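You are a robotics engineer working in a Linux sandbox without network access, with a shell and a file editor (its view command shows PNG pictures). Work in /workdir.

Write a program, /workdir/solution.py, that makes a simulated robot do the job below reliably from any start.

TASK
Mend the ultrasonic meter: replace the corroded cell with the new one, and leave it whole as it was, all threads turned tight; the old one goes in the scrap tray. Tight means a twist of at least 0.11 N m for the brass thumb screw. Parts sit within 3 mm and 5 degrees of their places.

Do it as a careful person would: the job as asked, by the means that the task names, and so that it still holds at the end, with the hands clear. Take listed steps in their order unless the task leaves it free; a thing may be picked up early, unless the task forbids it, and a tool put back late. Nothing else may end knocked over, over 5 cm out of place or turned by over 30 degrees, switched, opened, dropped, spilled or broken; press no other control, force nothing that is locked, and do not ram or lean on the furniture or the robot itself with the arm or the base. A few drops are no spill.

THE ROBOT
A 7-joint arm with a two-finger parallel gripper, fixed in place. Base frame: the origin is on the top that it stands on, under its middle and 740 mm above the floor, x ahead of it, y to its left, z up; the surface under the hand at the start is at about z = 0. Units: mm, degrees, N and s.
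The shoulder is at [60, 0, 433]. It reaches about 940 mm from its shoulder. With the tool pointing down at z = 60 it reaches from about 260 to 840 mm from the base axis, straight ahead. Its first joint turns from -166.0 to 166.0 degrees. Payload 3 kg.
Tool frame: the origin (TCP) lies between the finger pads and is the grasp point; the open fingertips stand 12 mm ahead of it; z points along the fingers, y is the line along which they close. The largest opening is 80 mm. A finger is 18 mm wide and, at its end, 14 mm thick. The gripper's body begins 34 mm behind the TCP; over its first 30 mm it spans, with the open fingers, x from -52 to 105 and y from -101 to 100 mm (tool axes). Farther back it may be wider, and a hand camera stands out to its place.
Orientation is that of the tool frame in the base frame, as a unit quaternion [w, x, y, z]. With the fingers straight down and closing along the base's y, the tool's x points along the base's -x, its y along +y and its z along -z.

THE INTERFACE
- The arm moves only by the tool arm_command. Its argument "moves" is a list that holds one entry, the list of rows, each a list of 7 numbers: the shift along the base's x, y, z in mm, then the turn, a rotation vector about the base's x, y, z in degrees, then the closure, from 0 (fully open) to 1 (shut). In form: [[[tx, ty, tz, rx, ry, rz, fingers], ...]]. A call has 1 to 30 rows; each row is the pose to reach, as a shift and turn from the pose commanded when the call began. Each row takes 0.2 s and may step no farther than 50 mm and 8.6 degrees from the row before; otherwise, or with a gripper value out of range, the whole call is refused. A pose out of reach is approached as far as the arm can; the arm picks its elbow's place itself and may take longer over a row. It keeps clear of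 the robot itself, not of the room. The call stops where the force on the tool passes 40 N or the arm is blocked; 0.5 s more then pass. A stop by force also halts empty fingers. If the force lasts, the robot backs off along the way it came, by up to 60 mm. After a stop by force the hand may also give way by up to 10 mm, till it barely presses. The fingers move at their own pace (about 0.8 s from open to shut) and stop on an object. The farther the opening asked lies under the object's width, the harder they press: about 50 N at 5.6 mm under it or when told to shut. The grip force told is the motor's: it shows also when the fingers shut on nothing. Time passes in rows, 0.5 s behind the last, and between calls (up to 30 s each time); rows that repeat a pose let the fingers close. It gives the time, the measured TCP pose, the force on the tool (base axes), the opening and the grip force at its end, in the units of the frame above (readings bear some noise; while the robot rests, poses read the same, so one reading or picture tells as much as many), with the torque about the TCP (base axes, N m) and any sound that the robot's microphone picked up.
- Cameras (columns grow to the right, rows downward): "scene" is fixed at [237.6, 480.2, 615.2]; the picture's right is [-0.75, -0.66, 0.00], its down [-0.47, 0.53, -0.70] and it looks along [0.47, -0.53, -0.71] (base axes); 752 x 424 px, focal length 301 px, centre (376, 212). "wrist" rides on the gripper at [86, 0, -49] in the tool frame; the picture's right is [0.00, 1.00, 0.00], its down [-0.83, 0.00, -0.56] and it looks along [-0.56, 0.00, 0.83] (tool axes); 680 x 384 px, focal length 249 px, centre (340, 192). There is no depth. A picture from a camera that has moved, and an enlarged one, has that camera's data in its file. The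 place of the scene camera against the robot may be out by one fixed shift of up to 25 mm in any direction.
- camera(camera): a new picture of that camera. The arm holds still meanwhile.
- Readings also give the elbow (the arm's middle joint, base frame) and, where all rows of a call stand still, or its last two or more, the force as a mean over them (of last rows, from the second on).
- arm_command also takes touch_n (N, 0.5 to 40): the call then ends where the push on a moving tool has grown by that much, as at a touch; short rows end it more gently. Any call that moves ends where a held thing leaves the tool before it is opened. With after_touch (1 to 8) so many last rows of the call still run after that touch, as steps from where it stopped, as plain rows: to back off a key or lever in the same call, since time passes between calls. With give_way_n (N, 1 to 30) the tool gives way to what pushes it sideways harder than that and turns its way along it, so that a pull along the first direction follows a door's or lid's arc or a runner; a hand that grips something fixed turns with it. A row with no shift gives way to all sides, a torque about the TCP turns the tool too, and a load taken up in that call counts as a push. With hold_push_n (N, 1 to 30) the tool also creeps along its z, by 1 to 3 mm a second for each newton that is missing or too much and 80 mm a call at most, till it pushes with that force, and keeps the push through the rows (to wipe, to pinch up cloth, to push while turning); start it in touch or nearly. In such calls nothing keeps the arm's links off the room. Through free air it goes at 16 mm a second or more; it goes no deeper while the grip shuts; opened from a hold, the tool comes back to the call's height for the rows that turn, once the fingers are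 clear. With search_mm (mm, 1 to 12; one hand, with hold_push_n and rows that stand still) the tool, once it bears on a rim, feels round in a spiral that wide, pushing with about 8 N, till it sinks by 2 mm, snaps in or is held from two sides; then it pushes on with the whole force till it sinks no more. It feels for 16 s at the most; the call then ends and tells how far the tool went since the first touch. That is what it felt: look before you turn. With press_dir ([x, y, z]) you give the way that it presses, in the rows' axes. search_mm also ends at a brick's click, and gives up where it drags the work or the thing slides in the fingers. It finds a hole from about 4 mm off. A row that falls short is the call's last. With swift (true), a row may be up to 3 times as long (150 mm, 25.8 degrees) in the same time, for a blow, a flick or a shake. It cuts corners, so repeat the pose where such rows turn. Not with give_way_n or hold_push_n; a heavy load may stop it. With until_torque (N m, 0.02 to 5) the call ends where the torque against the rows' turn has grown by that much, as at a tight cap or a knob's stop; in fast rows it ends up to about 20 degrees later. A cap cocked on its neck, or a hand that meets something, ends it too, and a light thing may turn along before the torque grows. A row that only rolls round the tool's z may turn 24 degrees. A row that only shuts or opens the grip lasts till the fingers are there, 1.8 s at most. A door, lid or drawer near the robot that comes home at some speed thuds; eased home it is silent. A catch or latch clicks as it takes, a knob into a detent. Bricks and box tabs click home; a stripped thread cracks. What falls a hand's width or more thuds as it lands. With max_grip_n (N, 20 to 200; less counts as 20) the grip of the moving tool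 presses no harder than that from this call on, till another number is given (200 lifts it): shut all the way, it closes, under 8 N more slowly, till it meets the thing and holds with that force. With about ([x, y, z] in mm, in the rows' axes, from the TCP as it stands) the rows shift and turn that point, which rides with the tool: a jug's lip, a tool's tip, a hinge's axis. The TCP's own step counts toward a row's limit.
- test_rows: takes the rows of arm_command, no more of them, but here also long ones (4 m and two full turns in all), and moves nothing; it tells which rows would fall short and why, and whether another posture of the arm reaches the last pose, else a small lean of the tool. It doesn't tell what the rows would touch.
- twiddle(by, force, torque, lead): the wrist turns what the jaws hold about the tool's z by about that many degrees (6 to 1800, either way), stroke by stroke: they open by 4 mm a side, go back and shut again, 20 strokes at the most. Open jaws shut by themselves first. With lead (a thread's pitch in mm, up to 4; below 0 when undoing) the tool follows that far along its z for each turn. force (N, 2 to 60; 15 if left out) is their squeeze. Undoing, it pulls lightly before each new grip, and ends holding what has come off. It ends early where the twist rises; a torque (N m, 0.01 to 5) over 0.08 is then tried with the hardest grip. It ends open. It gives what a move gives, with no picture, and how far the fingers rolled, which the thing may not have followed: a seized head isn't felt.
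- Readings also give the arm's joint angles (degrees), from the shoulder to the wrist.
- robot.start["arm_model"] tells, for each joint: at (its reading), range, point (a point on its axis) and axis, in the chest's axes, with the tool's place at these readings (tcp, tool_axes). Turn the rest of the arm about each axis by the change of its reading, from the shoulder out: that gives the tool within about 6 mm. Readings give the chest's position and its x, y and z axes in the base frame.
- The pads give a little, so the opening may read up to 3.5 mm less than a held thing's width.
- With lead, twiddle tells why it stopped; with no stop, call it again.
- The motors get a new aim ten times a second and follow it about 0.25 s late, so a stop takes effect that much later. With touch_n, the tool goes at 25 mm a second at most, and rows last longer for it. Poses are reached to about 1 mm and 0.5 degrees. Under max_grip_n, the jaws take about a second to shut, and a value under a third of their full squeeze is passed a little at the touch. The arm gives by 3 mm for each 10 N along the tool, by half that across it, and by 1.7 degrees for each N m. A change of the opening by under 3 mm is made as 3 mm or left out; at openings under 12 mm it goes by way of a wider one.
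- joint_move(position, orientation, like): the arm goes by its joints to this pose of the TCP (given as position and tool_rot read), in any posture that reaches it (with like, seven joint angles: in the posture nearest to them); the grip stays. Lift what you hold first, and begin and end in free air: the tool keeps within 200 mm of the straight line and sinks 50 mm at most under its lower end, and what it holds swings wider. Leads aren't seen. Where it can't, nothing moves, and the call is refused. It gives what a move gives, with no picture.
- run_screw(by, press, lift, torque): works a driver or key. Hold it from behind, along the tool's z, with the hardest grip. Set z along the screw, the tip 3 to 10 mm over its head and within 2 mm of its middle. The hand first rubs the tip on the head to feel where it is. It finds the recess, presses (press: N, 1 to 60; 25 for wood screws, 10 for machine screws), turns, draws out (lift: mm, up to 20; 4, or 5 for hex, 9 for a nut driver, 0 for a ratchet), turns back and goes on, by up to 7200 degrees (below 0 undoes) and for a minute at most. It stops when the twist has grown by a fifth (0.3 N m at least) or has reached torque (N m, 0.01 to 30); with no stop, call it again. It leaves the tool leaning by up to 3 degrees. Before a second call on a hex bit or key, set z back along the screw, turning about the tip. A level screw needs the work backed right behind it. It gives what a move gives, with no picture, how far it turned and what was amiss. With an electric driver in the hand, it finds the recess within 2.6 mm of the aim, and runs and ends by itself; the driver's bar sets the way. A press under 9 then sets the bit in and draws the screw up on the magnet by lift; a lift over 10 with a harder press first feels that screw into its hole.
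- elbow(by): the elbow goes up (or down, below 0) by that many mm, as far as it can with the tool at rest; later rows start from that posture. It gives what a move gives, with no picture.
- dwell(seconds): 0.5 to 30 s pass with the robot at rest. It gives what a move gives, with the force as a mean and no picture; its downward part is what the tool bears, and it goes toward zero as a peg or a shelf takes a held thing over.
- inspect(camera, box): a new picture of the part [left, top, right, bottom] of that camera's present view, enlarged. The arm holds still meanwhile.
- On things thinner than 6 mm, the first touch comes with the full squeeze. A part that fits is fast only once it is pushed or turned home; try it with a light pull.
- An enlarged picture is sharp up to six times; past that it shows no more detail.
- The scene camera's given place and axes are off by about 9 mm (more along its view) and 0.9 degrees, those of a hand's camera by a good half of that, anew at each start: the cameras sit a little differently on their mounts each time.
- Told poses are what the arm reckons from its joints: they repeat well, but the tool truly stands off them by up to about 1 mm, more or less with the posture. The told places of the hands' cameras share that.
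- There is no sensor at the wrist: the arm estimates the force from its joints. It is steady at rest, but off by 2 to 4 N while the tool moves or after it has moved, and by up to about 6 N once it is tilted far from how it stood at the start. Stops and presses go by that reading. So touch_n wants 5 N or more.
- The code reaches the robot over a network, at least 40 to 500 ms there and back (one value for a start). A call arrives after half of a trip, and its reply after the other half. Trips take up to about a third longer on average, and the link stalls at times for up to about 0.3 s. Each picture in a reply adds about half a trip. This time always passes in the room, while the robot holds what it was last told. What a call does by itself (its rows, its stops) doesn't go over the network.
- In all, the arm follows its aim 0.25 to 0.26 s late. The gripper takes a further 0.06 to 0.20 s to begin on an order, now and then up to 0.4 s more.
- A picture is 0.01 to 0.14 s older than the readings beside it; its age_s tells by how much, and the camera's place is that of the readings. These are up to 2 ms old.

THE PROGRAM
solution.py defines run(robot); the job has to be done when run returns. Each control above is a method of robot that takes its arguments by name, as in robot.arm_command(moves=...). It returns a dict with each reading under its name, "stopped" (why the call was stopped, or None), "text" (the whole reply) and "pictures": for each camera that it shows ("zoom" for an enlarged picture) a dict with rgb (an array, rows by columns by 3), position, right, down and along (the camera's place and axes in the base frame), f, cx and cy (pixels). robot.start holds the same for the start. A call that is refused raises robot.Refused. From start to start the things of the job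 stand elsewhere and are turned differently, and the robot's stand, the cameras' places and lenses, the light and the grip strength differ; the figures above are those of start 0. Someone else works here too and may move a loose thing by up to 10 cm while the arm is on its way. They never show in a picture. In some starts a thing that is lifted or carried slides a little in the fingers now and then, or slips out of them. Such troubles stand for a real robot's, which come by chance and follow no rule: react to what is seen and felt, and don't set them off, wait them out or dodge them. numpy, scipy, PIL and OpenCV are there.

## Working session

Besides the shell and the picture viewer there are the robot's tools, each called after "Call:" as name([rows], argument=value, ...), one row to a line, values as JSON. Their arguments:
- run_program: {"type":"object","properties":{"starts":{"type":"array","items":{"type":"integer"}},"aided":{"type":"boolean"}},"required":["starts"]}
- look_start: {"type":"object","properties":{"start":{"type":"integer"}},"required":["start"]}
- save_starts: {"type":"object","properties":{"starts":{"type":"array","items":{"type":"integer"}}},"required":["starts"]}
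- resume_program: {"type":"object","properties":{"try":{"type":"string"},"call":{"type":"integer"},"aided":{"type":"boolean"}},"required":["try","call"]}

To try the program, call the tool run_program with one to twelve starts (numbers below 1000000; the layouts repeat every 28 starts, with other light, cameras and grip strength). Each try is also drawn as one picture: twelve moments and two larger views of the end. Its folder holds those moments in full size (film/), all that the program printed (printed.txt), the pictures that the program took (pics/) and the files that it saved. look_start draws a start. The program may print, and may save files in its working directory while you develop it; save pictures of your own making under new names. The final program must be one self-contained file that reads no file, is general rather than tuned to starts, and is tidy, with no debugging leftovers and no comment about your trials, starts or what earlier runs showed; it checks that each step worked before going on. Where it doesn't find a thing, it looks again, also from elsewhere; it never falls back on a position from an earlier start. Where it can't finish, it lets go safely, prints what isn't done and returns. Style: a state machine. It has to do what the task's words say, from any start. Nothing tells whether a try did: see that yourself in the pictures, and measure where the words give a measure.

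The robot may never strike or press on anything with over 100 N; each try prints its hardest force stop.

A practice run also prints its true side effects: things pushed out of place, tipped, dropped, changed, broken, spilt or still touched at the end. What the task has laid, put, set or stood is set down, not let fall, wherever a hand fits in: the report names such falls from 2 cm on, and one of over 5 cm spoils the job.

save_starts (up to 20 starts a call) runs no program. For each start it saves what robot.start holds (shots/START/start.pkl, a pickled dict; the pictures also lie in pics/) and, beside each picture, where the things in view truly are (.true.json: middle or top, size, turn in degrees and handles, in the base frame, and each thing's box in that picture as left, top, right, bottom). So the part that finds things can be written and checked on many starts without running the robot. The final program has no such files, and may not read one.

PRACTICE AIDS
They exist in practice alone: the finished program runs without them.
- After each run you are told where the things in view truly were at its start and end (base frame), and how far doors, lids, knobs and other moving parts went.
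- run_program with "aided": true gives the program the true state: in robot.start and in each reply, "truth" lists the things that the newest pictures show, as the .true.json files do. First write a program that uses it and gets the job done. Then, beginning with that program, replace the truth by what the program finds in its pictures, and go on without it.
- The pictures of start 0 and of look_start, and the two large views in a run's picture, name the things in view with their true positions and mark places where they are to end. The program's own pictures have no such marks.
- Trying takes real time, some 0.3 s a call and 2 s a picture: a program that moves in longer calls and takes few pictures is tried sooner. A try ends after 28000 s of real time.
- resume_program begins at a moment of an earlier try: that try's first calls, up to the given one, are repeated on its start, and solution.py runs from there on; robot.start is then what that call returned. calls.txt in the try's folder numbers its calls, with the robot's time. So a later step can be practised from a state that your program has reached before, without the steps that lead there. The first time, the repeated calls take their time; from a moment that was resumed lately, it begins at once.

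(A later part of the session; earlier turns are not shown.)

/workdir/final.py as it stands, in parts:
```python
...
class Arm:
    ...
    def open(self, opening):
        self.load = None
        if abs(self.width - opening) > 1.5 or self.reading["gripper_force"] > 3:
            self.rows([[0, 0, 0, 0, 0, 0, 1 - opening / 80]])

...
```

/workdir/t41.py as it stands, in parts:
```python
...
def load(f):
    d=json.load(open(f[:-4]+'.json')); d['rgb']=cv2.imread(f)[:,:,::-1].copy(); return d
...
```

```bash
cd /workdir && cat src/e_job.py
```

```text
# ---------------------------------------------------------------- ways to grasp

@dataclass
class Grasp:
    """A way to take a cell: the tool's pose in the cell's frame, and the cell's in the tool's once it is centred."""
    cost: float
    tool: np.ndarray
    opening: float
    width: float
    in_hand: np.ndarray


# opening, shift across the cell, turn about the upright, lean about the cell's axis, cost
SIDE_GRIPS = [(34, 0, 0, 0, 0), (25, 0, 0, 0, 1)] + [
    (opening, side * shift, side * turn, side * lean, cost) for side in (-1, 1)
    for opening, shift, turn, lean, cost in ((50, 12, 0, 0, 5), (76, 25, 0, 0, 8), (25, 0, 0, 10, 5),
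                                             (40, 0, 25, 0, 6), (48, 0, 38, 0, 12))]
# opening, shift along the cell, turn about the upright, cost
END_GRIPS = [(66, 0, 0, 0), (58, 0, 0, 1), (80, -11, 0, 4), (80, 11, 0, 4), (72, 0, -12, 6), (72, 0, 12, 6)]


@cache
def cell_grasps():
    """All the ways to take a lying cell, by its sides or by its ends, the plainest first."""
    grasps = []
    for facing, height, tilt, along in grid((0, 180), (4.5, 6, 7.5, 9), (0, -12, 12, -24, 24, -36, 36),
                                            (0, -4, 4, -11, 11, -18, 18)):
        hand = motion(rz=facing) @ motion(ry=tilt) @ motion(z=height) @ DOWN
        for opening, shift, turn, lean, cost in SIDE_GRIPS:
            grasps.append(Grasp(cost + height + abs(tilt) + abs(along) / 2,
                                motion(along, shift, rx=lean) @ motion(rz=turn) @ hand,
                                opening, 2 * CELL_RADIUS, inverse(motion(along) @ hand)))
    for facing, height, tilt, shift in grid((90, 270), (4.5, 7, 10, 13, 16), range(-48, 49, 6), (0, -6, 6)):
        above = motion(shift, z=height) @ DOWN
        for opening, along, turn, cost in END_GRIPS:
            grasps.append(Grasp(cost + height + abs(tilt) / 2 + 2 * abs(shift) + 12,
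                                motion(along, rz=facing + turn) @ motion(ry=tilt) @ above,
                                opening, CELL_LENGTH, inverse(motion(rz=facing) @ above)))
    return sorted(grasps, key=lambda grasp: grasp.cost)


def upright(pose):
    """The same long axis, rolled so that y is level."""
    return level(*place(pose), yaw_of(pose)) @ motion(ry=-np.degrees(np.arcsin(pose[2, 0])))


def from_above(frame, height):
    """The tool pointing down at that height of a frame, facing the way along its x that suits the wrist."""
    return min((frame @ motion(z=height, rz=facing) @ DOWN for facing in (0, 180)), key=wrist_strain)


def first_found(poses):
    return next((pose for pose in poses if pose is not None), None)


# ---------------------------------------------------------------- the job

TRAVEL_Z = 380.0
COVER_REST_Y, COVER_CARRY_Z, COVER_DIP, COVER_OPENING = 57.0, 105.0, 13.0, 58.0
HOLDER_LEAN = 7.0
STROKE, STROKE_ROWS = 235.0, 10
TIGHT_TORQUES, FINAL_NIP = (0.15, 0.15, 0.125, 0.125), 44


class Job:
    """What is known of the bench, and one method for each state. A state returns the next one's name."""

    def __init__(self, robot):
        self.arm = Arm(robot)
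        self.start_views = [View(picture) for picture in robot.start["pictures"].values()]
        self.meter = self.leaflet = None
        self.things = dict.fromkeys(SHAPES)  # where each loose thing last was
        self.screws = {1: "tight", -1: "tight"}
        self.cover_state = "on"  # or "parked", "astray", "in the way"
        self.surveyed = self.old_pulled = self.old_binned = self.new_seated = False
        self.misses = 0  # close looks that showed no cell, or no room at it
        self.snags = []  # tool poses at which a cell could not be taken

    @property
    def wanted_cell(self):
        return "new cell" if self.old_binned else "old cell"

    @property
    def cover_home(self):
        return raised(self.meter, DECK_Z)

    @property
    def seat(self):
        """A cell's place in the holder, rolled so that the hand on it leans away from the parked cover."""
        return self.meter @ motion(z=CELL_SEAT_Z, rx=HOLDER_LEAN)

    def left_to_do(self):
        steps = [("the old cell is not in the scrap tray", self.old_binned),
                 ("the new cell is not in the meter", self.new_seated),
                 ("the cover is not on the meter", self.cover_state == "on"),
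                 ("the thumb screws are not tight", all(state == "tight" for state in self.screws.values()))]
        return [words for words, done in steps if not done]

    def choose_step(self):
        screws = set(self.screws.values())
        if not self.surveyed:
            return "locate_meter"
        if not self.new_seated:
            if screws != {"loose"}:
                return "undo_screw"
            if self.cover_state != "parked":
                return "fetch_cover"
            return "fetch_cell" if self.old_pulled else "pull_old_cell"
        if self.cover_state != "on":
            return "fetch_cover" if screws == {"loose"} else "undo_screw"
        if "loose" in screws:
            return "start_screw"
        return "tighten_screw" if "started" in screws else "withdraw"

    # ------------------------------------------------------------ getting about

    def obstacles(self, *without):
        """All that is known to be in the way, but for what is held and what is named."""
        without += (self.arm.load.name,) if self.arm.load else ()
        solids = [(np.eye(4), box) for box in ROBOT_STAND + [TABLE] * ("table" not in without)]
        solids += [(self.meter, box) for box in METER_PARTS + CELL_HOLDER + SCREW_STAND + PEG_STRIP]
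        if self.leaflet is not None:
            solids += [(self.leaflet @ pose, box) for pose, box in leaflet_solids()]
        for name, pose in self.things.items():
            if pose is not None and name not in without:
                solids += [(pose, box) for box in SHAPES[name]]
        return pack(solids)

    def room(self, tool, obstacles, opening=None):
        return gap(pack(self.arm.solids(tool, opening)), obstacles)

    def ways(self, start, goal):
        """Corners by which to get to a goal, the lowest first. A load may also go round an end of the meter."""
        yield [start, goal]
        lowest = max(start[2, 3], goal[2, 3])
        for z in np.arange(lowest, max(lowest, TRAVEL_Z) + 6, 6):
            first, last = raised(start, z - start[2, 3]), raised(goal, z - goal[2, 3])
            yield [first, last]
            for x in (-125, 125) if self.arm.load and z < 200 else ():
                corner = motion(*apply(self.meter, (x, -10, z)) - place(first)) @ first
                if reachable(corner) and distance(first, corner) + distance(corner, last) < distance(first, last) + 90:
                    yield [first, corner, last]

    def sagging(self, way, floor, obstacles):
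        """The same way, let down toward a height wherever there is room: a load that slips has not far to fall."""
        poses = way[:1] + [pose for a, b in zip(way, way[1:]) for pose in straight_way(a, b, 18)]
        sags = []
        for pose in poses:
            depths = np.linspace(0, pose[2, 3] - floor, 12)
            sags.append(max(itertools.takewhile(lambda depth: self.room(raised(pose, -depth), obstacles) > 12, depths),
                            default=0))
        return [raised(pose, -sag) for pose, sag in zip(poses, ndimage.minimum_filter1d(sags, 3))]

    def travel(self, goal):
        """Go to a pose by the lowest way that keeps clear of everything known."""
        start, obstacles = self.arm.pose, self.obstacles()
        margin, step = (15.0, 20.0) if self.arm.load else (8.0, 40.0)
        if distance(start, goal) < 12:
            margin = max(min(margin, self.room(start, obstacles) - 1, self.room(goal, obstacles) - 1), 2.0)
        for way in self.ways(start, goal):
            poses = (pose for a, b in zip(way, way[1:]) for pose in straight_way(a, b, 12, 6))
            if all(self.room(pose, obstacles) > margin for pose in poses):
                break
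        if self.arm.load:
            way = self.sagging(way, min(start[2, 3], goal[2, 3]), obstacles)
        self.arm.move(*way, goal, step=step)

    def lookout(self, point, z, wrist):
        """A clear pose at least that high above a point, drawn in toward the robot as far as the arm needs."""
        offset = np.asarray(point)[:2] - SHOULDER
        tool = tool_at((*(SHOULDER + np.clip(np.linalg.norm(offset), 330, 720) * unit(offset)), z), wrist)
        while self.meter is not None and tool[2, 3] < TRAVEL_Z and self.room(tool, self.obstacles()) < 20:
            tool = raised(tool, 20)
        return tool

    def search(self, name, find, skip=0):
        """Look for a loose thing above its last place, then from all round. Gives the view that showed it.

        With skip, the round begins that many viewpoints later.
        """
        last = self.things[name]
        spots = [] if last is None else [(place(last), last[2, 3] + 150, wrist_angle(self.arm.pose))]
        spots += [] if last is None else [(place(last), 240, wrist) for wrist in (70, -50, -170)]
        spots += [(place(self.meter), 320, wrist) for wrist in (-170, -50, 70)]
        spots += [(apply(self.meter, (x, y, 0)), 280, wrist)
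                  for x, y, wrist in ((220, 0, -170), (120, -150, -50), (-150, -120, 70), (-180, 90, -50),
                                      (90, 120, -170), (220, 0, 10), (0, -120, 60), (-100, 100, 60))]
        skip %= len(spots)
        for point, z, wrist in spots[skip:] + spots[:skip]:
            self.travel(self.lookout(point, z, np.clip(wrist, -170, 70)))
            view = self.arm.look()
            pose = find(view)
            if pose is not None:
                self.things[name] = pose
                return view
        raise Unfinished(f"the {name} was not found")

    def free_spot(self, yaws, z, opening):
        """A pose for the held thing on the open table in front of the meter, with its origin at height z."""
        load, obstacles, here = self.arm.load, self.obstacles("table"), place(self.arm.pose)[:2]
        others = [pose for name, pose in self.things.items()
                  if name in ("cover", self.wanted_cell) and name != load.name and pose is not None]
        choices = []
        for x, y, yaw in grid(range(-240, 261, 20), range(-160, 61, 20), yaws):
            spot = self.meter @ level(x, y, z, yaw)
            tool, crowding = spot @ inverse(load.pose), sum(max(190 - distance(spot, other), 0) for other in others)
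            choices.append((np.linalg.norm(place(spot)[:2] - here) + abs(yaw) + 3 * crowding
                            + 10 * wrist_strain(tool), tool))
        for margin in (14, 6):
            for _, tool in sorted(choices, key=lambda choice: choice[0]):
                if reachable(tool) and self.room(tool, obstacles, opening) > margin:
                    return tool @ load.pose
        raise Unfinished("there is no free place on the table")

    def take(self, tool, load):
        """Go down to a tool pose with open fingers and shut them on the thing."""
        arm = self.arm
        left = arm.feel(tool, 9)
        if left > 4:
            raise Blocked("the fingers met something on the way down")
        if left > 0.8 and arm.reading["stopped"]:
            arm.move(raised(arm.pose, 1))
        arm.shut(200)
        if not arm.holds(load.width):
            raise Blocked(f"the fingers did not close on the {load.name}")
        arm.load = load

    def release(self, opening, rise):
        """Let go of the held thing and draw the hand up."""
        self.things[self.arm.load.name] = self.arm.held
        self.arm.open(opening)
        self.arm.move(raised(self.arm.pose, rise))

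    def close_look(self, pose, box, margin):
        return self.arm.look_at(apply(pose, corners_of(grown(box, margin))))

    # ------------------------------------------------------------ getting to know the bench

    def locate_meter(self):
        arm = self.arm
        if arm.behind_mast:
            arm.pass_mast()
        arm.rise(TRAVEL_Z)
        if arm.elbow_lean > 170:
            return "unwind_arm"
        spots = [(place(pose), 0) for view in self.start_views for pose in find_meter(view, 0.75)[:2]]
        spots += [(place(arm.pose), wrist) for wrist in (-45, 45, -135, -90, 0, 70, -170)]
        for spot, wrist in spots:
            arm.move(self.lookout(spot, TRAVEL_Z, wrist))
            if any(self.confirm_meter(meter) for meter in find_meter(arm.look(), 0.75)[:2]):
                return "survey"
        raise Unfinished("the meter was not found")

    def confirm_meter(self, meter):
        """Look at a likely meter till two views agree; a drawing or a chance likeness doesn't stay in place."""
        earlier = [meter]
        for wrist in (65.0, -55.0, -170.0):
            self.arm.move(self.lookout(place(meter), TRAVEL_Z, wrist))
            view = self.arm.look()
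            found = find_meter(view, 0.9)[:3]
            for pose, other in itertools.product(found, earlier):
                if distance(pose, other) < 35 and abs(wrap(yaw_of(pose) - yaw_of(other))) < 12:
                    self.set_meter(pose)
                    self.arm.cast = view.cast
                    return True
            earlier += found
        return False

    def set_meter(self, meter):
        self.meter = meter
        self.things.update({"cover": self.cover_home, "old cell": self.seat})

    def survey(self):
        arm, views = self.arm, []
        for wrist in (65.0, -55.0, -170.0):
            self.travel(self.lookout(place(self.meter), 340.0, wrist))
            arm.lift_elbow(25)
            views.append(arm.look())
        self.leaflet = find_leaflet(views, self.meter)
        self.calibrate_camera()
        for view in views:
            view.pose = view.told @ motion(*arm.mount_error)
        self.leaflet = find_leaflet(views, self.meter)
        self.things["scrap tray"] = first_found(find_tray(view) for view in views)
        self.things["new cell"] = first_found(find_cell(view, "new cell", self.meter, self.leaflet) for view in views)
        self.surveyed = True
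        return "choose_step"

    def calibrate_camera(self):
        arm, sightings = self.arm, []
        for wrist, x, z in ((-170, 75, 185), (-110, -35, 175), (-50, 75, 175), (10, -35, 190), (70, 75, 180)):
            self.travel(tool_at(apply(self.meter, (x, 45, z)), wrist))
            arm.lift_elbow(25)
            view = self.close_look(self.meter, (*LCD, LCD_Z, LCD_Z), 24)
            view.blockers += [(self.cover_home, box) for box in [grown(COVER_BOX, 1)] + HEAD_BOXES]
            rough = match_lcd(view, self.meter, 26, np.arange(-6, 6.1, 1.5))
            pose, share = fit_outline([view], lcd_outline, rough, (5, 5, 8, 1, 1, 3), (3, 1.5, 0.8), dark_line=True)
            if share > 0.7:
                sightings.append((view, pose))
        if len(sightings) < 3:
            raise Blocked("the display was not made out")
        arm.mount_error, meter = calibrate(sightings, self.meter)
< truncated lines 305-441 >
...)
        return "back_off"

    def measure_held_cover(self):
        guess = self.arm.held
        cover = fit_cover(self.close_look(guess, COVER_BOX, 8), guess, (8, 1.2, 5, 2, 8, 1.5))
        if cover is not None:
            self.arm.load.pose = inverse(self.arm.pose) @ cover

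    def ease_cover(self, goal):
        """Level the cover and feel its way to a pose close by, looking how it lies in the fingers."""
        arm = self.arm
        for attempt in range(5):
            x, y, z = place(arm.held)
            arm.move(arm.bringing(level(x, y, max(z + attempt, goal[2, 3]), yaw_of(arm.held))), step=6)
            arm.feel(arm.bringing(goal), 10)
            self.measure_held_cover()
            if misfit(COVER_BOX, arm.held, goal) < 2:
                return
        raise Blocked("the cover does not get to its place")

    def cross_holder(self, goal):
        """Take the cover across the holder with its back edge let down, so that it doesn't topple if it slips."""
        arm, dip = self.arm, motion(y=-COVER_WIDTH / 2, rx=-COVER_DIP) @ motion(y=COVER_WIDTH / 2)
        self.measure_held_cover()
        here = level(*place(arm.held)[:2], goal[2, 3], yaw_of(arm.held))
        for tool in (arm.bringing(here @ dip), arm.bringing(goal @ dip)):
            if gap(pack(hand_solids(tool, COVER_WIDTH)), self.obstacles()) < 5 or arm.feel(tool, 10) > 2:
                break

    def set_cover_down(self, goal):
        """Carry the cover low and set it down; gives how far from that pose it then lies."""
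        arm = self.arm
        over = raised(goal, COVER_CARRY_Z - goal[2, 3] if goal[2, 3] > 60 else 22)
        if min(arm.held[2, 3], goal[2, 3]) < 60:
            self.travel(arm.bringing(raised(over, 10)))
        else:
            self.cross_holder(over)
        self.measure_held_cover()
        self.ease_cover(over)
        self.ease_cover(raised(goal, 9))
        arm.move(arm.bringing(raised(goal, 8)))
        down = arm.bringing(raised(goal, -1.5))
        if arm.feel(down, 12, step=2) > 4:
            arm.feel(down, 12, step=2)
        self.release(COVER_OPENING, 45)
        return misfit(COVER_BOX, self.things["cover"], goal) if self.measure_cover() else np.inf

    def park_cover(self):
        """The cover rests on the meter's flat top, a short way off, unless it has to go on the table."""
        if self.cover_state != "in the way" and self.arm.held[2, 3] > 60:
            goal = self.meter @ motion(y=COVER_REST_Y, z=LCD_Z)
        else:
            goal = self.free_spot((0,), 0, COVER_OPENING)
        if self.set_cover_down(goal) < 4:
            self.cover_state = "parked"
        return "choose_step"

    def seat_cover(self):
        if self.set_cover_down(self.cover_home) < 2.5:
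            self.things["cover"], self.cover_state = self.cover_home, "on"
        return "choose_step"

    # ------------------------------------------------------------ the cells

    def suits_holder(self, in_hand, width, obstacles, leeway=0):
        """Whether a cell that is held in that way can be pressed into the holder."""
        tool = self.seat @ inverse(in_hand)
        return (width < CELL_LENGTH and reachable(tool) and wrist_strain(tool) < 6 + leeway
                and tilt_of(tool) < 16 + 2 * leeway and gap(pack(hand_solids(tool, 25, width)), obstacles) > 1 - leeway)

    def grasp_risk(self, cell, grasp, obstacles):
        """A cost for little room on the way down, for shoving the cell into things, and for having failed before."""
        tool = cell @ grasp.tool
        hand, wrist = pack(hand_solids(raised(tool, 3), grasp.opening, 0)), pack(wrist_solids(tool))
        before, after = (min(gap(pack([(raised(upright(pose), 2), CELL_BOX)]), obstacles), 0)
                         for pose in (cell, tool @ grasp.in_hand))
        failures = sum(distance(tool, snag) < 7 and abs(tool[:3, 1] @ snag[:3, 1]) > 0.99 for snag in self.snags)
        return (3 * max(3 - gap(hand, obstacles), 0) + max(40 - gap(wrist, obstacles), 0) / 2
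                + 3 * max(before - after, 0) + 15 * failures)

    def plan_cell_grasp(self, name):
        """The plainest way to take a cell that leaves the hand clear of all else, or None."""
        cell, obstacles, best = self.things[name], self.obstacles(name), (np.inf, None)
        for grasp in cell_grasps():
            if grasp.cost > best[0]:
                break
            tool = cell @ grasp.tool
            way_down = (hand_solids(raised(tool, z), grasp.opening, 0) for z in range(0, 100, 25))
            if reachable(tool) and all(gap(pack(hand), obstacles) > 0.8 for hand in way_down):
                cost = grasp.cost + wrist_strain(tool) + self.grasp_risk(cell, grasp, obstacles)
                if name == "new cell":
                    direct = self.suits_holder(grasp.in_hand, grasp.width, obstacles)
                    cost += wrist_strain(self.seat @ inverse(grasp.in_hand)) if direct else 14
                best = min(best, (cost, grasp), key=lambda plan: plan[0])
        return best[1]

    def in_tray(self, pose):
        tray = self.things["scrap tray"]
        return tray is not None and np.all(np.abs(place(inverse(tray) @ pose)) < (62, 42, TRAY_HEIGHT))

    def fetch_cell(self):
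        arm, name = self.arm, self.wanted_cell
        far = self.search(name, lambda view: find_cell(view, name, self.meter, self.leaflet), 4 * (self.misses // 2))
        rough, grasp = self.things[name], self.plan_cell_grasp(name)
        if name == "old cell" and self.in_tray(rough):
            return "check_tray"
        arm.open(grasp.opening if grasp else 50)
        if grasp and self.misses % 2 == 0:
            over = raised(rough @ grasp.tool, 50)
        else:
            over = self.lookout(place(rough), 80, wrist_angle(arm.pose))
        self.travel(raised(over, 20 * (self.misses % 3)))
        near = self.close_look(rough, CELL_BOX, 18)
        cell = find_cell(near, name, self.meter, self.leaflet, [rough])
        if cell is None or distance(cell, rough) > 12:
            self.things[name] = rough if cell is None else cell
            self.misses += cell is None
            return "fetch_cell"
        cell, _ = fit_outline([near, far], cell_outline, cell, (4, 4, 4, .01, 5, 6), (3, 1.5, 1))
        self.things[name] = cell = upright(raised(cell, max(CELL_RADIUS - cell[2, 3], 0)))
        grasp = self.plan_cell_grasp(name)
        if grasp is None:
            self.misses += 1
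            if distance(cell, self.things["cover"]) < 190:
                self.cover_state = "in the way"
            raise Blocked(f"the fingers find no room at the {name}")
        tool = cell @ grasp.tool
        arm.open(grasp.opening)
        self.snags.append(tool)
        self.travel(raised(tool, 28))
        self.take(tool, Load(name, grasp.width, grasp.in_hand))
        self.snags, self.misses = [], 0
        arm.move(raised(tool, 25), step=8)
        return "insert_cell" if self.old_binned else "bin_old_cell"

    def pull_old_cell(self):
        grasp = from_above(self.seat, 4.5)
        self.arm.open(25)
        self.travel(raised(grasp, 28))
        self.old_pulled = True
        self.take(grasp, Load("old cell", 2 * CELL_RADIUS, inverse(grasp) @ self.seat))
        self.arm.move(raised(grasp, 25), step=4)
        return "bin_old_cell"

    def plan_drop(self):
        """A tool pose that holds the cell just over the tray's floor."""
        arm, obstacles, choices = self.arm, self.obstacles("scrap tray"), []
        for x, y, yaw, tilt in grid((0, -22, 22), (0, -10, 10), range(0, 360, 15), (0, -10, 10, -20, 20)):
            z = TRAY_FLOOR + CELL_RADIUS + 3 + 26 * np.sin(np.radians(abs(tilt)))
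            tool = arm.bringing(self.things["scrap tray"] @ level(x, y, z, yaw) @ motion(ry=tilt))
            roll = abs(wrist_angle(tool) - wrist_angle(arm.pose))
            across = abs(np.sin(np.radians(yaw))) * (20 if arm.load.width < CELL_LENGTH else 200)
            choices.append((abs(x) + 3 * abs(y) + 4 * abs(tilt) + 0.1 * roll + across + 3 * wrist_strain(tool), tool))
        for _, tool in sorted(choices, key=lambda choice: choice[0]):
            if reachable(tool) and self.room(tool, obstacles, arm.width + 9) > 6:
                return tool
        raise Blocked("the tray is out of reach")

    def bin_old_cell(self):
        arm, tray = self.arm, self.things["scrap tray"]
        if tray is not None:
            self.travel(raised(self.plan_drop(), 38))
            tray = find_tray(arm.look())
        if tray is not None and distance(tray, self.things["scrap tray"]) < 15:
            self.things["scrap tray"] = tray
        else:
            self.search("scrap tray", find_tray)
        drop = self.plan_drop()
        self.travel(raised(drop, 38))
        if arm.feel(drop, 7) > 15:
            raise Blocked("the cell met something over the tray")
        self.release(arm.width + 9, 100)
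        return "check_tray"

    def check_tray(self):
        self.arm.open(COVER_OPENING)
        tray = self.things["scrap tray"]
        view = self.close_look(tray, TRAY_PARTS[-1], 25)
        floor = apply(tray, grid(range(-62, 63, 2), range(-42, 43, 2), [TRAY_FLOOR + CELL_RADIUS]))
        area = 4 * np.count_nonzero(view.sample(view.hue_map("brown"), view.project(floor)) > 0.06)
        self.old_binned = area > 120
        return "choose_step"

    def lay_cell_down(self):
        """Put the cell on the open table, where it can be taken as the holder needs."""
        arm, opening = self.arm, self.arm.width + 10
        goal = arm.bringing(self.free_spot(range(-90, 91, 30), CELL_RADIUS + 0.5, opening))
        self.travel(raised(goal, 20))
        arm.feel(goal, 7)
        self.release(opening, 30)
        return "choose_step"

    def measure_held_cell(self):
        """See how the cell lies in the fingers; gives whether it can go into the holder like that."""
        arm = self.arm
        cell = fit_held_cell(self.close_look(arm.held, CELL_BOX, 10), arm.held)
        if cell is not None:
            arm.load.pose = inverse(arm.pose) @ cell
        return cell is not None and self.suits_holder(arm.load.pose, arm.load.width, self.obstacles(), leeway=2)

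    def insert_cell(self):
        arm, seat = self.arm, self.seat
        if not self.suits_holder(arm.load.pose, arm.load.width, self.obstacles(), leeway=1):
            return "lay_cell_down"
        self.travel(arm.bringing(motion(*(-45 * self.meter[:3, 1])) @ raised(seat, 34)))
        for height in (34, 21):
            if not self.measure_held_cell():
                return "lay_cell_down"
            arm.move(arm.bringing(raised(seat, height)), step=15)
        self.measure_held_cell()
        arm.move(arm.bringing(raised(seat, 19)))
        arm.feel(arm.bringing(raised(seat, -6)), 22, step=2.5)
        if arm.held[2, 3] > seat[2, 3] + 4:
            arm.move(raised(arm.pose, 20), step=5)
            return "insert_cell"
        arm.move(arm.pose)
        self.release(25, 25)
        return "check_cell"

    def check_cell(self):
        """Press the cell home with the shut fingertips, and see that it lies the right way round."""
        arm, seat = self.arm, upright(self.seat)
        on_top = from_above(seat, CELL_RADIUS + FINGERTIP)
        arm.open(6)
        arm.move(raised(on_top, 10))
        arm.feel(raised(on_top, -6), 18, step=2.5)
        proud = arm.pose[2, 3] - on_top[2, 3]
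        arm.move(raised(on_top, 42))
        arm.open(COVER_OPENING)
        cell = find_cell(self.close_look(seat, CELL_BOX, 12), "new cell", self.meter, self.leaflet)
        self.new_seated = cell is not None and -3 < proud < 1.5 and misfit((-25, 25, 0, 0, 0, 0), cell, seat) < 3
        return "choose_step"

    # ------------------------------------------------------------ ending, and mishaps

    def withdraw(self):
        self.travel(self.lookout(place(self.meter), 280, -45))
        return "done"

    def draw_clear(self):
        arm = self.arm
        if not arm.load and (arm.reading["gripper_force"] > 3 or arm.closure == 1):
            arm.open(np.clip(arm.width + 9, 25, 80))
        arm.follow(straight_way(arm.pose, raised(arm.pose, np.clip(TRAVEL_Z - arm.pose[2, 3], 0, 35)), 10))

    def back_off(self):
        """Get clear after a mishap; what is still held is set down, to be taken afresh."""
        if self.arm.load and self.arm.load.name == "cover":
            return "park_cover"
        self.draw_clear()
        self.arm.lift_elbow(120)
        return "lay_cell_down" if self.arm.load else "choose_step"

    def unwind_arm(self):
        """Take the hand high up and bring the arm back into its plain posture."""
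        arm = self.arm
        self.draw_clear()
        with suppress(Stuck):
            arm.move(raised(arm.pose, max(TRAVEL_Z - arm.pose[2, 3], 0)))
        if arm.pose[2, 3] > LEAFLET_HEIGHT + 70:
            goal = self.lookout(place(arm.pose), TRAVEL_Z, np.clip(wrist_angle(arm.pose), -110, 20))
            arm.swing(goal, (azimuth(goal), 0, 0, 125, 0, 55, wrist_angle(goal)))
        return "back_off" if arm.load else "choose_step"

    def give_up(self, mishaps):
        """Set down what is held, let go and take the hand away."""
        arm = self.arm
        with suppress(*mishaps):
            if arm.load:
                getattr(self, self.back_off())()
        with suppress(*mishaps):
            if arm.load:
                arm.feel(raised(arm.pose, FINGERTIP - arm.pose[2, 3]), 7)
                arm.open(min(arm.width + 10, 80))
        with suppress(*mishaps):
            self.draw_clear()


# Each state, and how often it may be entered before the job is given up.
STATES = {"locate_meter": 5, "survey": 3, "choose_step": 90, "undo_screw": 10, "fetch_cover": 16, "park_cover": 8,
          "pull_old_cell": 3, "bin_old_cell": 10, "check_tray": 5, "fetch_cell": 24, "lay_cell_down": 8,
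          "insert_cell": 12, "check_cell": 6, "seat_cover": 8, "start_screw": 8, "tighten_screw": 6, "withdraw": 3,
          "back_off": 24, "right_cover": 4, "unwind_arm": 6}


def run(robot):
    job, state, visits = Job(robot), "locate_meter", Counter()
    setbacks = (Blocked, robot.Refused, ValueError, cv2.error)  # the last two come from fits that break down
    try:
        while state != "done":
            visits[state] += 1
            if visits[state] > STATES[state]:
                raise Unfinished(f"the step {state} failed again and again")
            try:
                state = getattr(job, state)()
            except Dropped as dropped:
                name, pose = dropped.args
                job.things[name], state = pose, "back_off"
            except Stuck:
                state = "unwind_arm"
            except setbacks:
                state = "back_off"
    except Unfinished as reason:
        job.give_up(setbacks + (Dropped, Unfinished))
        print(f"Stopped: {reason}. Not done: {'; '.join(job.left_to_do()) or 'the hand is not back'}.")
```

```bash
cd /workdir; python3 - <<'E'
import cv2,numpy as np,json
d='runs/112_start7029/pics/'
ims=[]
for n in ['145_wrist','149_zoom','159_wrist','163_wrist','165_wrist','168_wrist']:
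    im=cv2.imread(d+n+'.png'); j=json.load(open(d+n+'.json')); print(n,{k:j[k] for k in j if k in('position','along','time')})
    im=cv2.resize(im,(600,340)); cv2.putText(im,n,(4,20),0,.7,(0,255,255),2); ims.append(im)
cv2.imwrite('pics/f7029.png',np.vstack([np.hstack(ims[i:i+2]) for i in range(0,6,2)]))
E
ls runs/112_start7029/film
```

```text
145_wrist {'position': [293.6, 395.4, 208.6], 'along': [0.4218, 0.3754, -0.8254]}
149_zoom {'position': [433.0, 410.1, 112.3], 'along': [-0.5029, 0.2823, -0.817]}
159_wrist {'position': [624.6, 338.6, 323.3], 'along': [-0.5647, -0.0014, -0.8253]}
163_wrist {'position': [467.8, 387.2, 289.1], 'along': [0.4604, -0.3208, -0.8277]}
165_wrist {'position': [531.4, 252.7, 288.5], 'along': [0.0504, 0.5573, -0.8288]}
168_wrist {'position': [616.2, 375.3, 289.2], 'along': [-0.5057, -0.2388, -0.8289]}
00_0s.png
01_47s.png
02_84s.png
03_124s.png
04_192s.png
05_267s.png
06_430s.png
07_601s.png
08_798s.png
09_939s.png
10_1116s.png
11_1287s.png
```

View /workdir/pics/f7029.png

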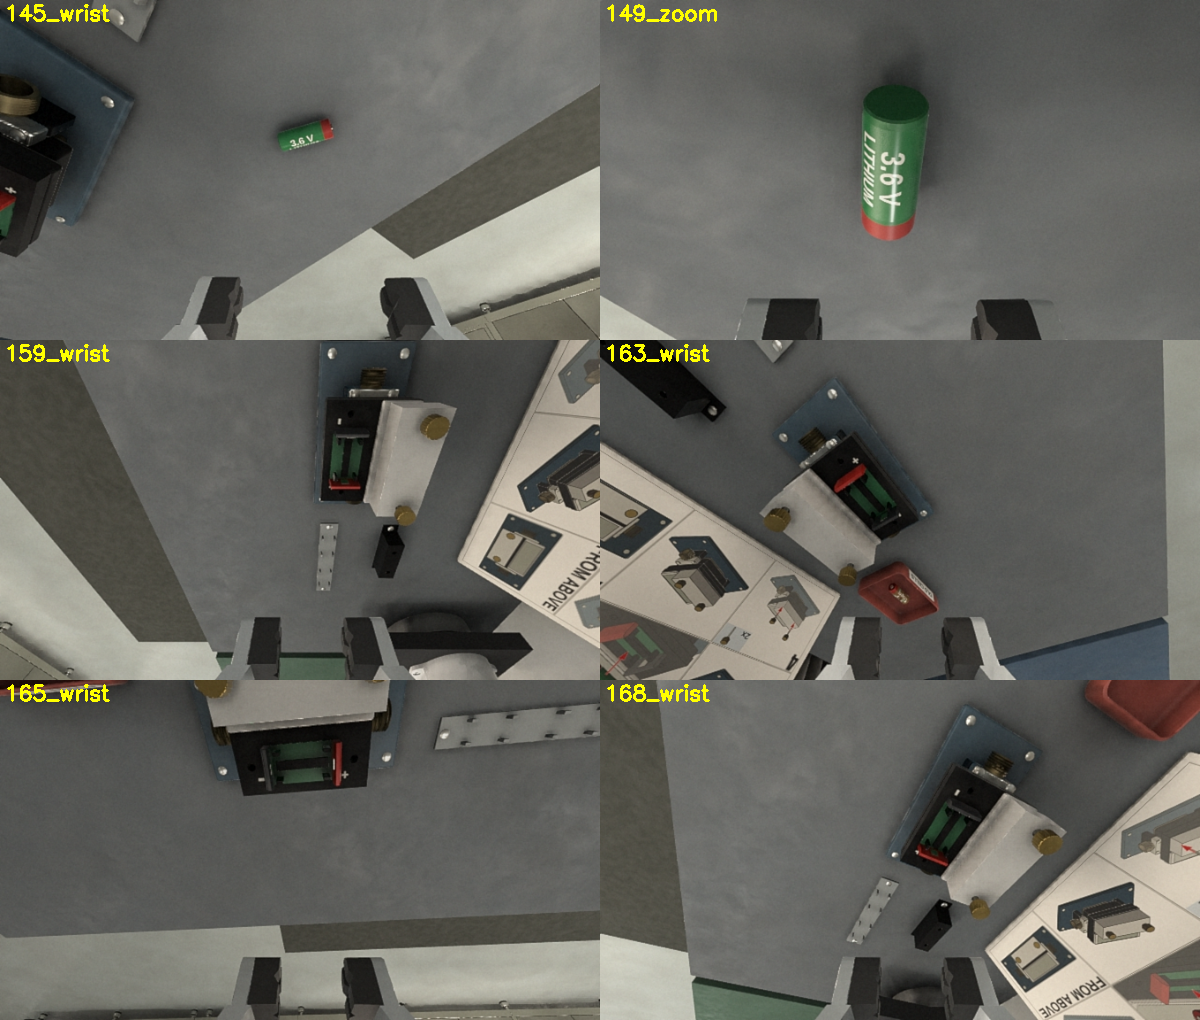

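```bash
cd /workdir && cat src/d_arm.py; cat build.sh; ls src
```

```text
# ---------------------------------------------------------------- the arm

class Blocked(Exception):
    """The arm met something, or found no way."""


class Stuck(Blocked):
    """The arm can't go on in its present posture."""


class Dropped(Exception):
    """The held thing has left the fingers; the arguments are its name and the pose from which it fell."""


class Unfinished(Exception):
    """The job can't be carried on."""


def azimuth(pose):
    return heading(place(pose)[:2] - SHOULDER)


def wrist_angle(tool):
    """About where the arm's last joint stands at that tool pose."""
    return wrap(azimuth(tool) - yaw_of(tool) + 225.0) - 45.0


def tool_at(point, wrist):
    """The tool pointing down at a point, with the last joint at about that angle."""
    return level(*point, heading(np.asarray(point)[:2] - SHOULDER) + 180.0 - wrist) @ DOWN


def tool_for(model, joints):
    """The tool's pose at those joint angles, by the robot's model of its arm."""
    chain, tool = motion(z=SHOULDER_Z), motion(*model["tcp"])
    for point, axis, turn in zip(model["point"], model["axis"], np.subtract(joints, model["at"])):
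        chain = chain @ motion(*point, *np.multiply(axis, turn)) @ inverse(motion(*point))
    tool[:3, :3] = np.transpose(model["tool_axes"])
    return chain @ tool


def wrist_frame(tool):
    """A frame on the tool's axis at the height of the wrist, with x away from the shoulder and z up the tool."""
    up, outward = -tool[:3, 2], np.append(place(tool)[:2] - SHOULDER, 0.0)
    left = unit(np.cross(up, outward))
    frame = np.eye(4)
    frame[:3] = np.stack([np.cross(left, up), left, up, place(tool) + WRIST_BEHIND * up], 1)
    return frame


def reachable(tool):
    wrist = apply(wrist_frame(tool), (-WRIST_INWARD, 0, 0))
    return (np.linalg.norm(wrist - (*SHOULDER, SHOULDER_Z)) < WRIST_REACH
            and np.linalg.norm(place(tool)[:2] - SHOULDER) > 250
            and WRIST_ANGLES[0] <= wrist_angle(tool) <= WRIST_ANGLES[1])


def wrist_strain(tool):
    """A cost for turning the last joint far from the middle of its range."""
    off = abs(wrist_angle(tool) + 50)
    return off / 100 + max(off - 140, 0) / 4


def wrist_solids(tool):
    frame = wrist_frame(tool)
    return [(frame, box) for box in WRIST_BOXES]


def hand_solids(tool, opening, narrowest=None):
    return [(tool, box) for box in HAND_BOXES + finger_boxes(opening, narrowest)] + wrist_solids(tool)


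def straight_way(start, end, step, turn=8.0):
    """Poses from start (left out) to end; the hand rolls the way round that its last joint allows."""
    roll = wrap(azimuth(end) - azimuth(start)) - (wrist_angle(end) - wrist_angle(start))
    if abs(wrap(yaw_of(end) - yaw_of(start))) < 20:
        roll = wrap(roll)
    lean = rotation_between(start, motion(rz=-roll) @ end)
    count = max(1, int(np.ceil(max(distance(start, end) / step, np.hypot(roll, np.linalg.norm(lean)) / turn))))
    shift_and_lean, spin = np.append(place(end) - place(start), lean), np.array([0, 0, 0, 0, 0, roll])
    return [stepped(stepped(start, share * shift_and_lean), share * spin) for share in np.arange(1, count + 1) / count]


@dataclass
class Load:
    """What the hand holds: its name, its width between the pads, and its pose in the tool frame."""
    name: str
    width: float
    pose: np.ndarray


class Arm:
    """The robot's controls in terms of tool poses, with the newest readings."""

    def __init__(self, robot):
        self.robot = robot
        self.reading = robot.start
        self.aim = self.pose  # the commanded pose, from which rows count
        self.closure = 0.0
        self.load = None
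        self.lens = robot.start["pictures"]["wrist"]
        self.mount = inverse(self.pose) @ told_pose(self.lens)
        self.mount_error = np.zeros(6)
        self.cast = None

    @property
    def pose(self):
        w, x, y, z = self.reading["tool_rot"]
        pose = np.eye(4)
        pose[:3, :3], pose[:3, 3] = Rotation.from_quat([x, y, z, w]).as_matrix(), self.reading["position"]
        return pose

    @property
    def width(self):
        return self.reading["grip_width"]

    @property
    def force(self):
        return np.array(self.reading["wrist_force"], float)

    @property
    def behind_mast(self):
        """Whether the elbow lies so far back that the robot's mast bars its way to the front."""
        return self.reading["elbow"][0] < -80 and self.reading["elbow"][1] < 120

    @property
    def elbow_lean(self):
        """How far the elbow stands out of the upright plane through the shoulder and the tool."""
        (x, y), (dx, dy) = self.reading["elbow"][:2] - SHOULDER, unit(place(self.pose)[:2] - SHOULDER)
        return abs(x * dy - y * dx)

    @property
    def held(self):
        """The pose of the held thing."""
        return self.pose @ self.load.pose

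    def bringing(self, pose):
        """The tool pose that brings the held thing to a pose."""
        return pose @ inverse(self.load.pose)

    def holds(self, width):
        return self.reading["gripper_force"] > 3 and -4.5 < self.width - width < 4.5

    def solids(self, tool, opening=None):
        solids = hand_solids(tool, self.width if opening is None else opening)
        return solids + [(tool @ self.load.pose, SHAPES[self.load.name][0])] if self.load else solids

    def rows(self, rows, **options):
        """Run rows; gives why they were stopped, or None."""
        self.reading = self.robot.arm_command(moves=[[[float(value) for value in row] for row in rows]], **options)
        self.closure, aim = rows[-1][6], stepped(self.aim, rows[-1][:6])
        short = np.any(np.abs(step_between(aim, self.pose)) > 10)
        if self.reading["stopped"] or short:
            self.aim = self.pose
        elif distance(aim, self.pose) < 1.5 and np.any(rows[-1][:6]):
            self.aim = stepped(aim, 0.25 * step_between(aim, self.pose))
        else:
            self.aim = aim
        if self.load and not self.holds(self.load.width):
            dropped, self.load = Dropped(self.load.name, self.held), None
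            raise dropped
        if short and not self.reading["stopped"]:
            raise Stuck("the arm fell short")
        return self.reading["stopped"]

    def follow(self, poses, **options):
        """Go through closely spaced poses; gives why the arm stopped short, or None."""
        while poses:
            rows = []
            while poses and len(rows) < 29 and np.linalg.norm(rotation_between(self.aim, poses[0])) < 165:
                rows.append([*step_between(self.aim, poses[0]), self.closure])
                poses = poses[1:]
            stopped = self.rows(rows + rows[-1:], **options)
            if stopped:
                return stopped
        return None

    def move(self, *corners, step=40.0):
        """Go through free air by way of the corners."""
        starts = (self.aim,) + corners[:-1]
        stopped = self.follow([pose for a, b in zip(starts, corners) for pose in straight_way(a, b, step)])
        if stopped and distance(self.pose, corners[-1]) > 3:
            raise Blocked(stopped)
        if distance(self.pose, self.aim) > 1.5:  # in free air the tool stands where it is commanded
            self.aim = self.pose

    def swing(self, goal, joints):
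        """Go by the joints to a pose high in the air, in the posture nearest to those angles."""
        x, y, z, w = Rotation.from_matrix(goal[:3, :3]).as_quat().tolist()
        self.reading = self.robot.joint_move(position=place(goal).tolist(), orientation=[w, x, y, z],
                                             like=[float(angle) for angle in joints])
        self.aim = self.pose

    def pass_mast(self):
        """Bring an arm that lies behind the robot's mast to the front: stretch it, stand it up, fold it down."""
        first = np.array(self.reading["joint angles"])
        stretched = np.where(np.arange(7) == 3, 12, first)
        standing = np.where(np.arange(7) == 1, 0, stretched)
        postures = np.array([first, stretched, standing, (80, 0, 0, 12, 0, 55, 0), (80, 0, 0, 125, 0, 55, 0)])
        for start, end in zip(postures, postures[1:]):
            for joints in np.linspace(start, end, 5)[1:]:
                self.swing(tool_for(self.robot.start["arm_model"], joints), joints)

    def rise(self, z):
        """Go up to at least that height, on a slant away from the robot's mast if that is near."""
        offset = place(self.pose)[:2] - MAST
        away = max(310 - np.linalg.norm(offset), 0) * unit(offset)
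        self.move(motion(*away, max(z - self.pose[2, 3], 0)) @ self.pose)

    def lift_elbow(self, leeway):
        """Bring the elbow upright, clear of walls and mast, if it leans out more than the hand's roll accounts for."""
        if self.elbow_lean > leeway + 0.6 * abs(wrist_angle(self.pose) + 50):
            self.reading = self.robot.elbow(by=200)
            self.aim = self.pose

    def feel(self, goal, force, step=4.0):
        """Go slowly toward a pose until the push has grown by that force; gives the mm that are left."""
        self.follow(straight_way(self.aim, goal, step), touch_n=force)
        return distance(self.pose, goal)

    def open(self, opening):
        self.load = None
        if abs(self.width - opening) > 1.5 or self.reading["gripper_force"] > 3:
            self.rows([[0, 0, 0, 0, 0, 0, 1 - opening / 80]])

    def shut(self, force):
        self.rows([[0, 0, 0, 0, 0, 0, 1.0]], max_grip_n=force)

    def twiddle(self, **arguments):
        """Let the wrist turn a screw; gives the reply's words."""
        self.reading = self.robot.twiddle(**arguments)
        self.closure, self.aim = 1 - self.width / 80, self.pose
        return self.reading["text"]

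    def _view(self, picture):
        fingers = [(self.pose, grown(box, 1.0)) for box in finger_boxes(self.width)]
        return View(picture, self.mount_error, self.cast, fingers)

    def look(self):
        """A picture of the bench; what the hand holds counts as being in the way."""
        view = self._view(self.robot.camera(camera="wrist")["pictures"]["wrist"])
        if self.load:
            view.blockers.append((self.held, grown(SHAPES[self.load.name][0], 3)))
        return view

    def look_at(self, points):
        """An enlarged picture that takes in those points."""
        whole = View(self.lens)
        pixels = whole.project(points, self.pose @ self.mount @ motion(*self.mount_error))
        low, high = np.clip(pixels.min(0), 0, whole.size), np.clip(pixels.max(0), 0, whole.size)
        size = whole.size * np.clip(((high - low) / whole.size).max(), 0.2, 1.0)
        corner = np.clip((low + high - size) / 2, 0, whole.size - size)
        box = [int(value) for value in (*corner, *(corner + size))]
        return self._view(self.robot.inspect(camera="wrist", box=box)["pictures"]["zoom"])
#!/bin/bash
# build.sh [dev]
cd /workdir
cat src/a_geom.py src/b_view.py src/c_find.py src/d_arm.py src/e_job.py > solution.py
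if [ "$1" = dev ]; then cat src/z_dev.py >> solution.py; [ -n "$2" ] && echo "$2" >> solution.py; fi
python3 -c "import ast;ast.parse(open('solution.py').read())" && wc -l solution.py
a_geom.py
b_view.py
c_find.py
d_arm.py
e_job.py
z_dev.py
```

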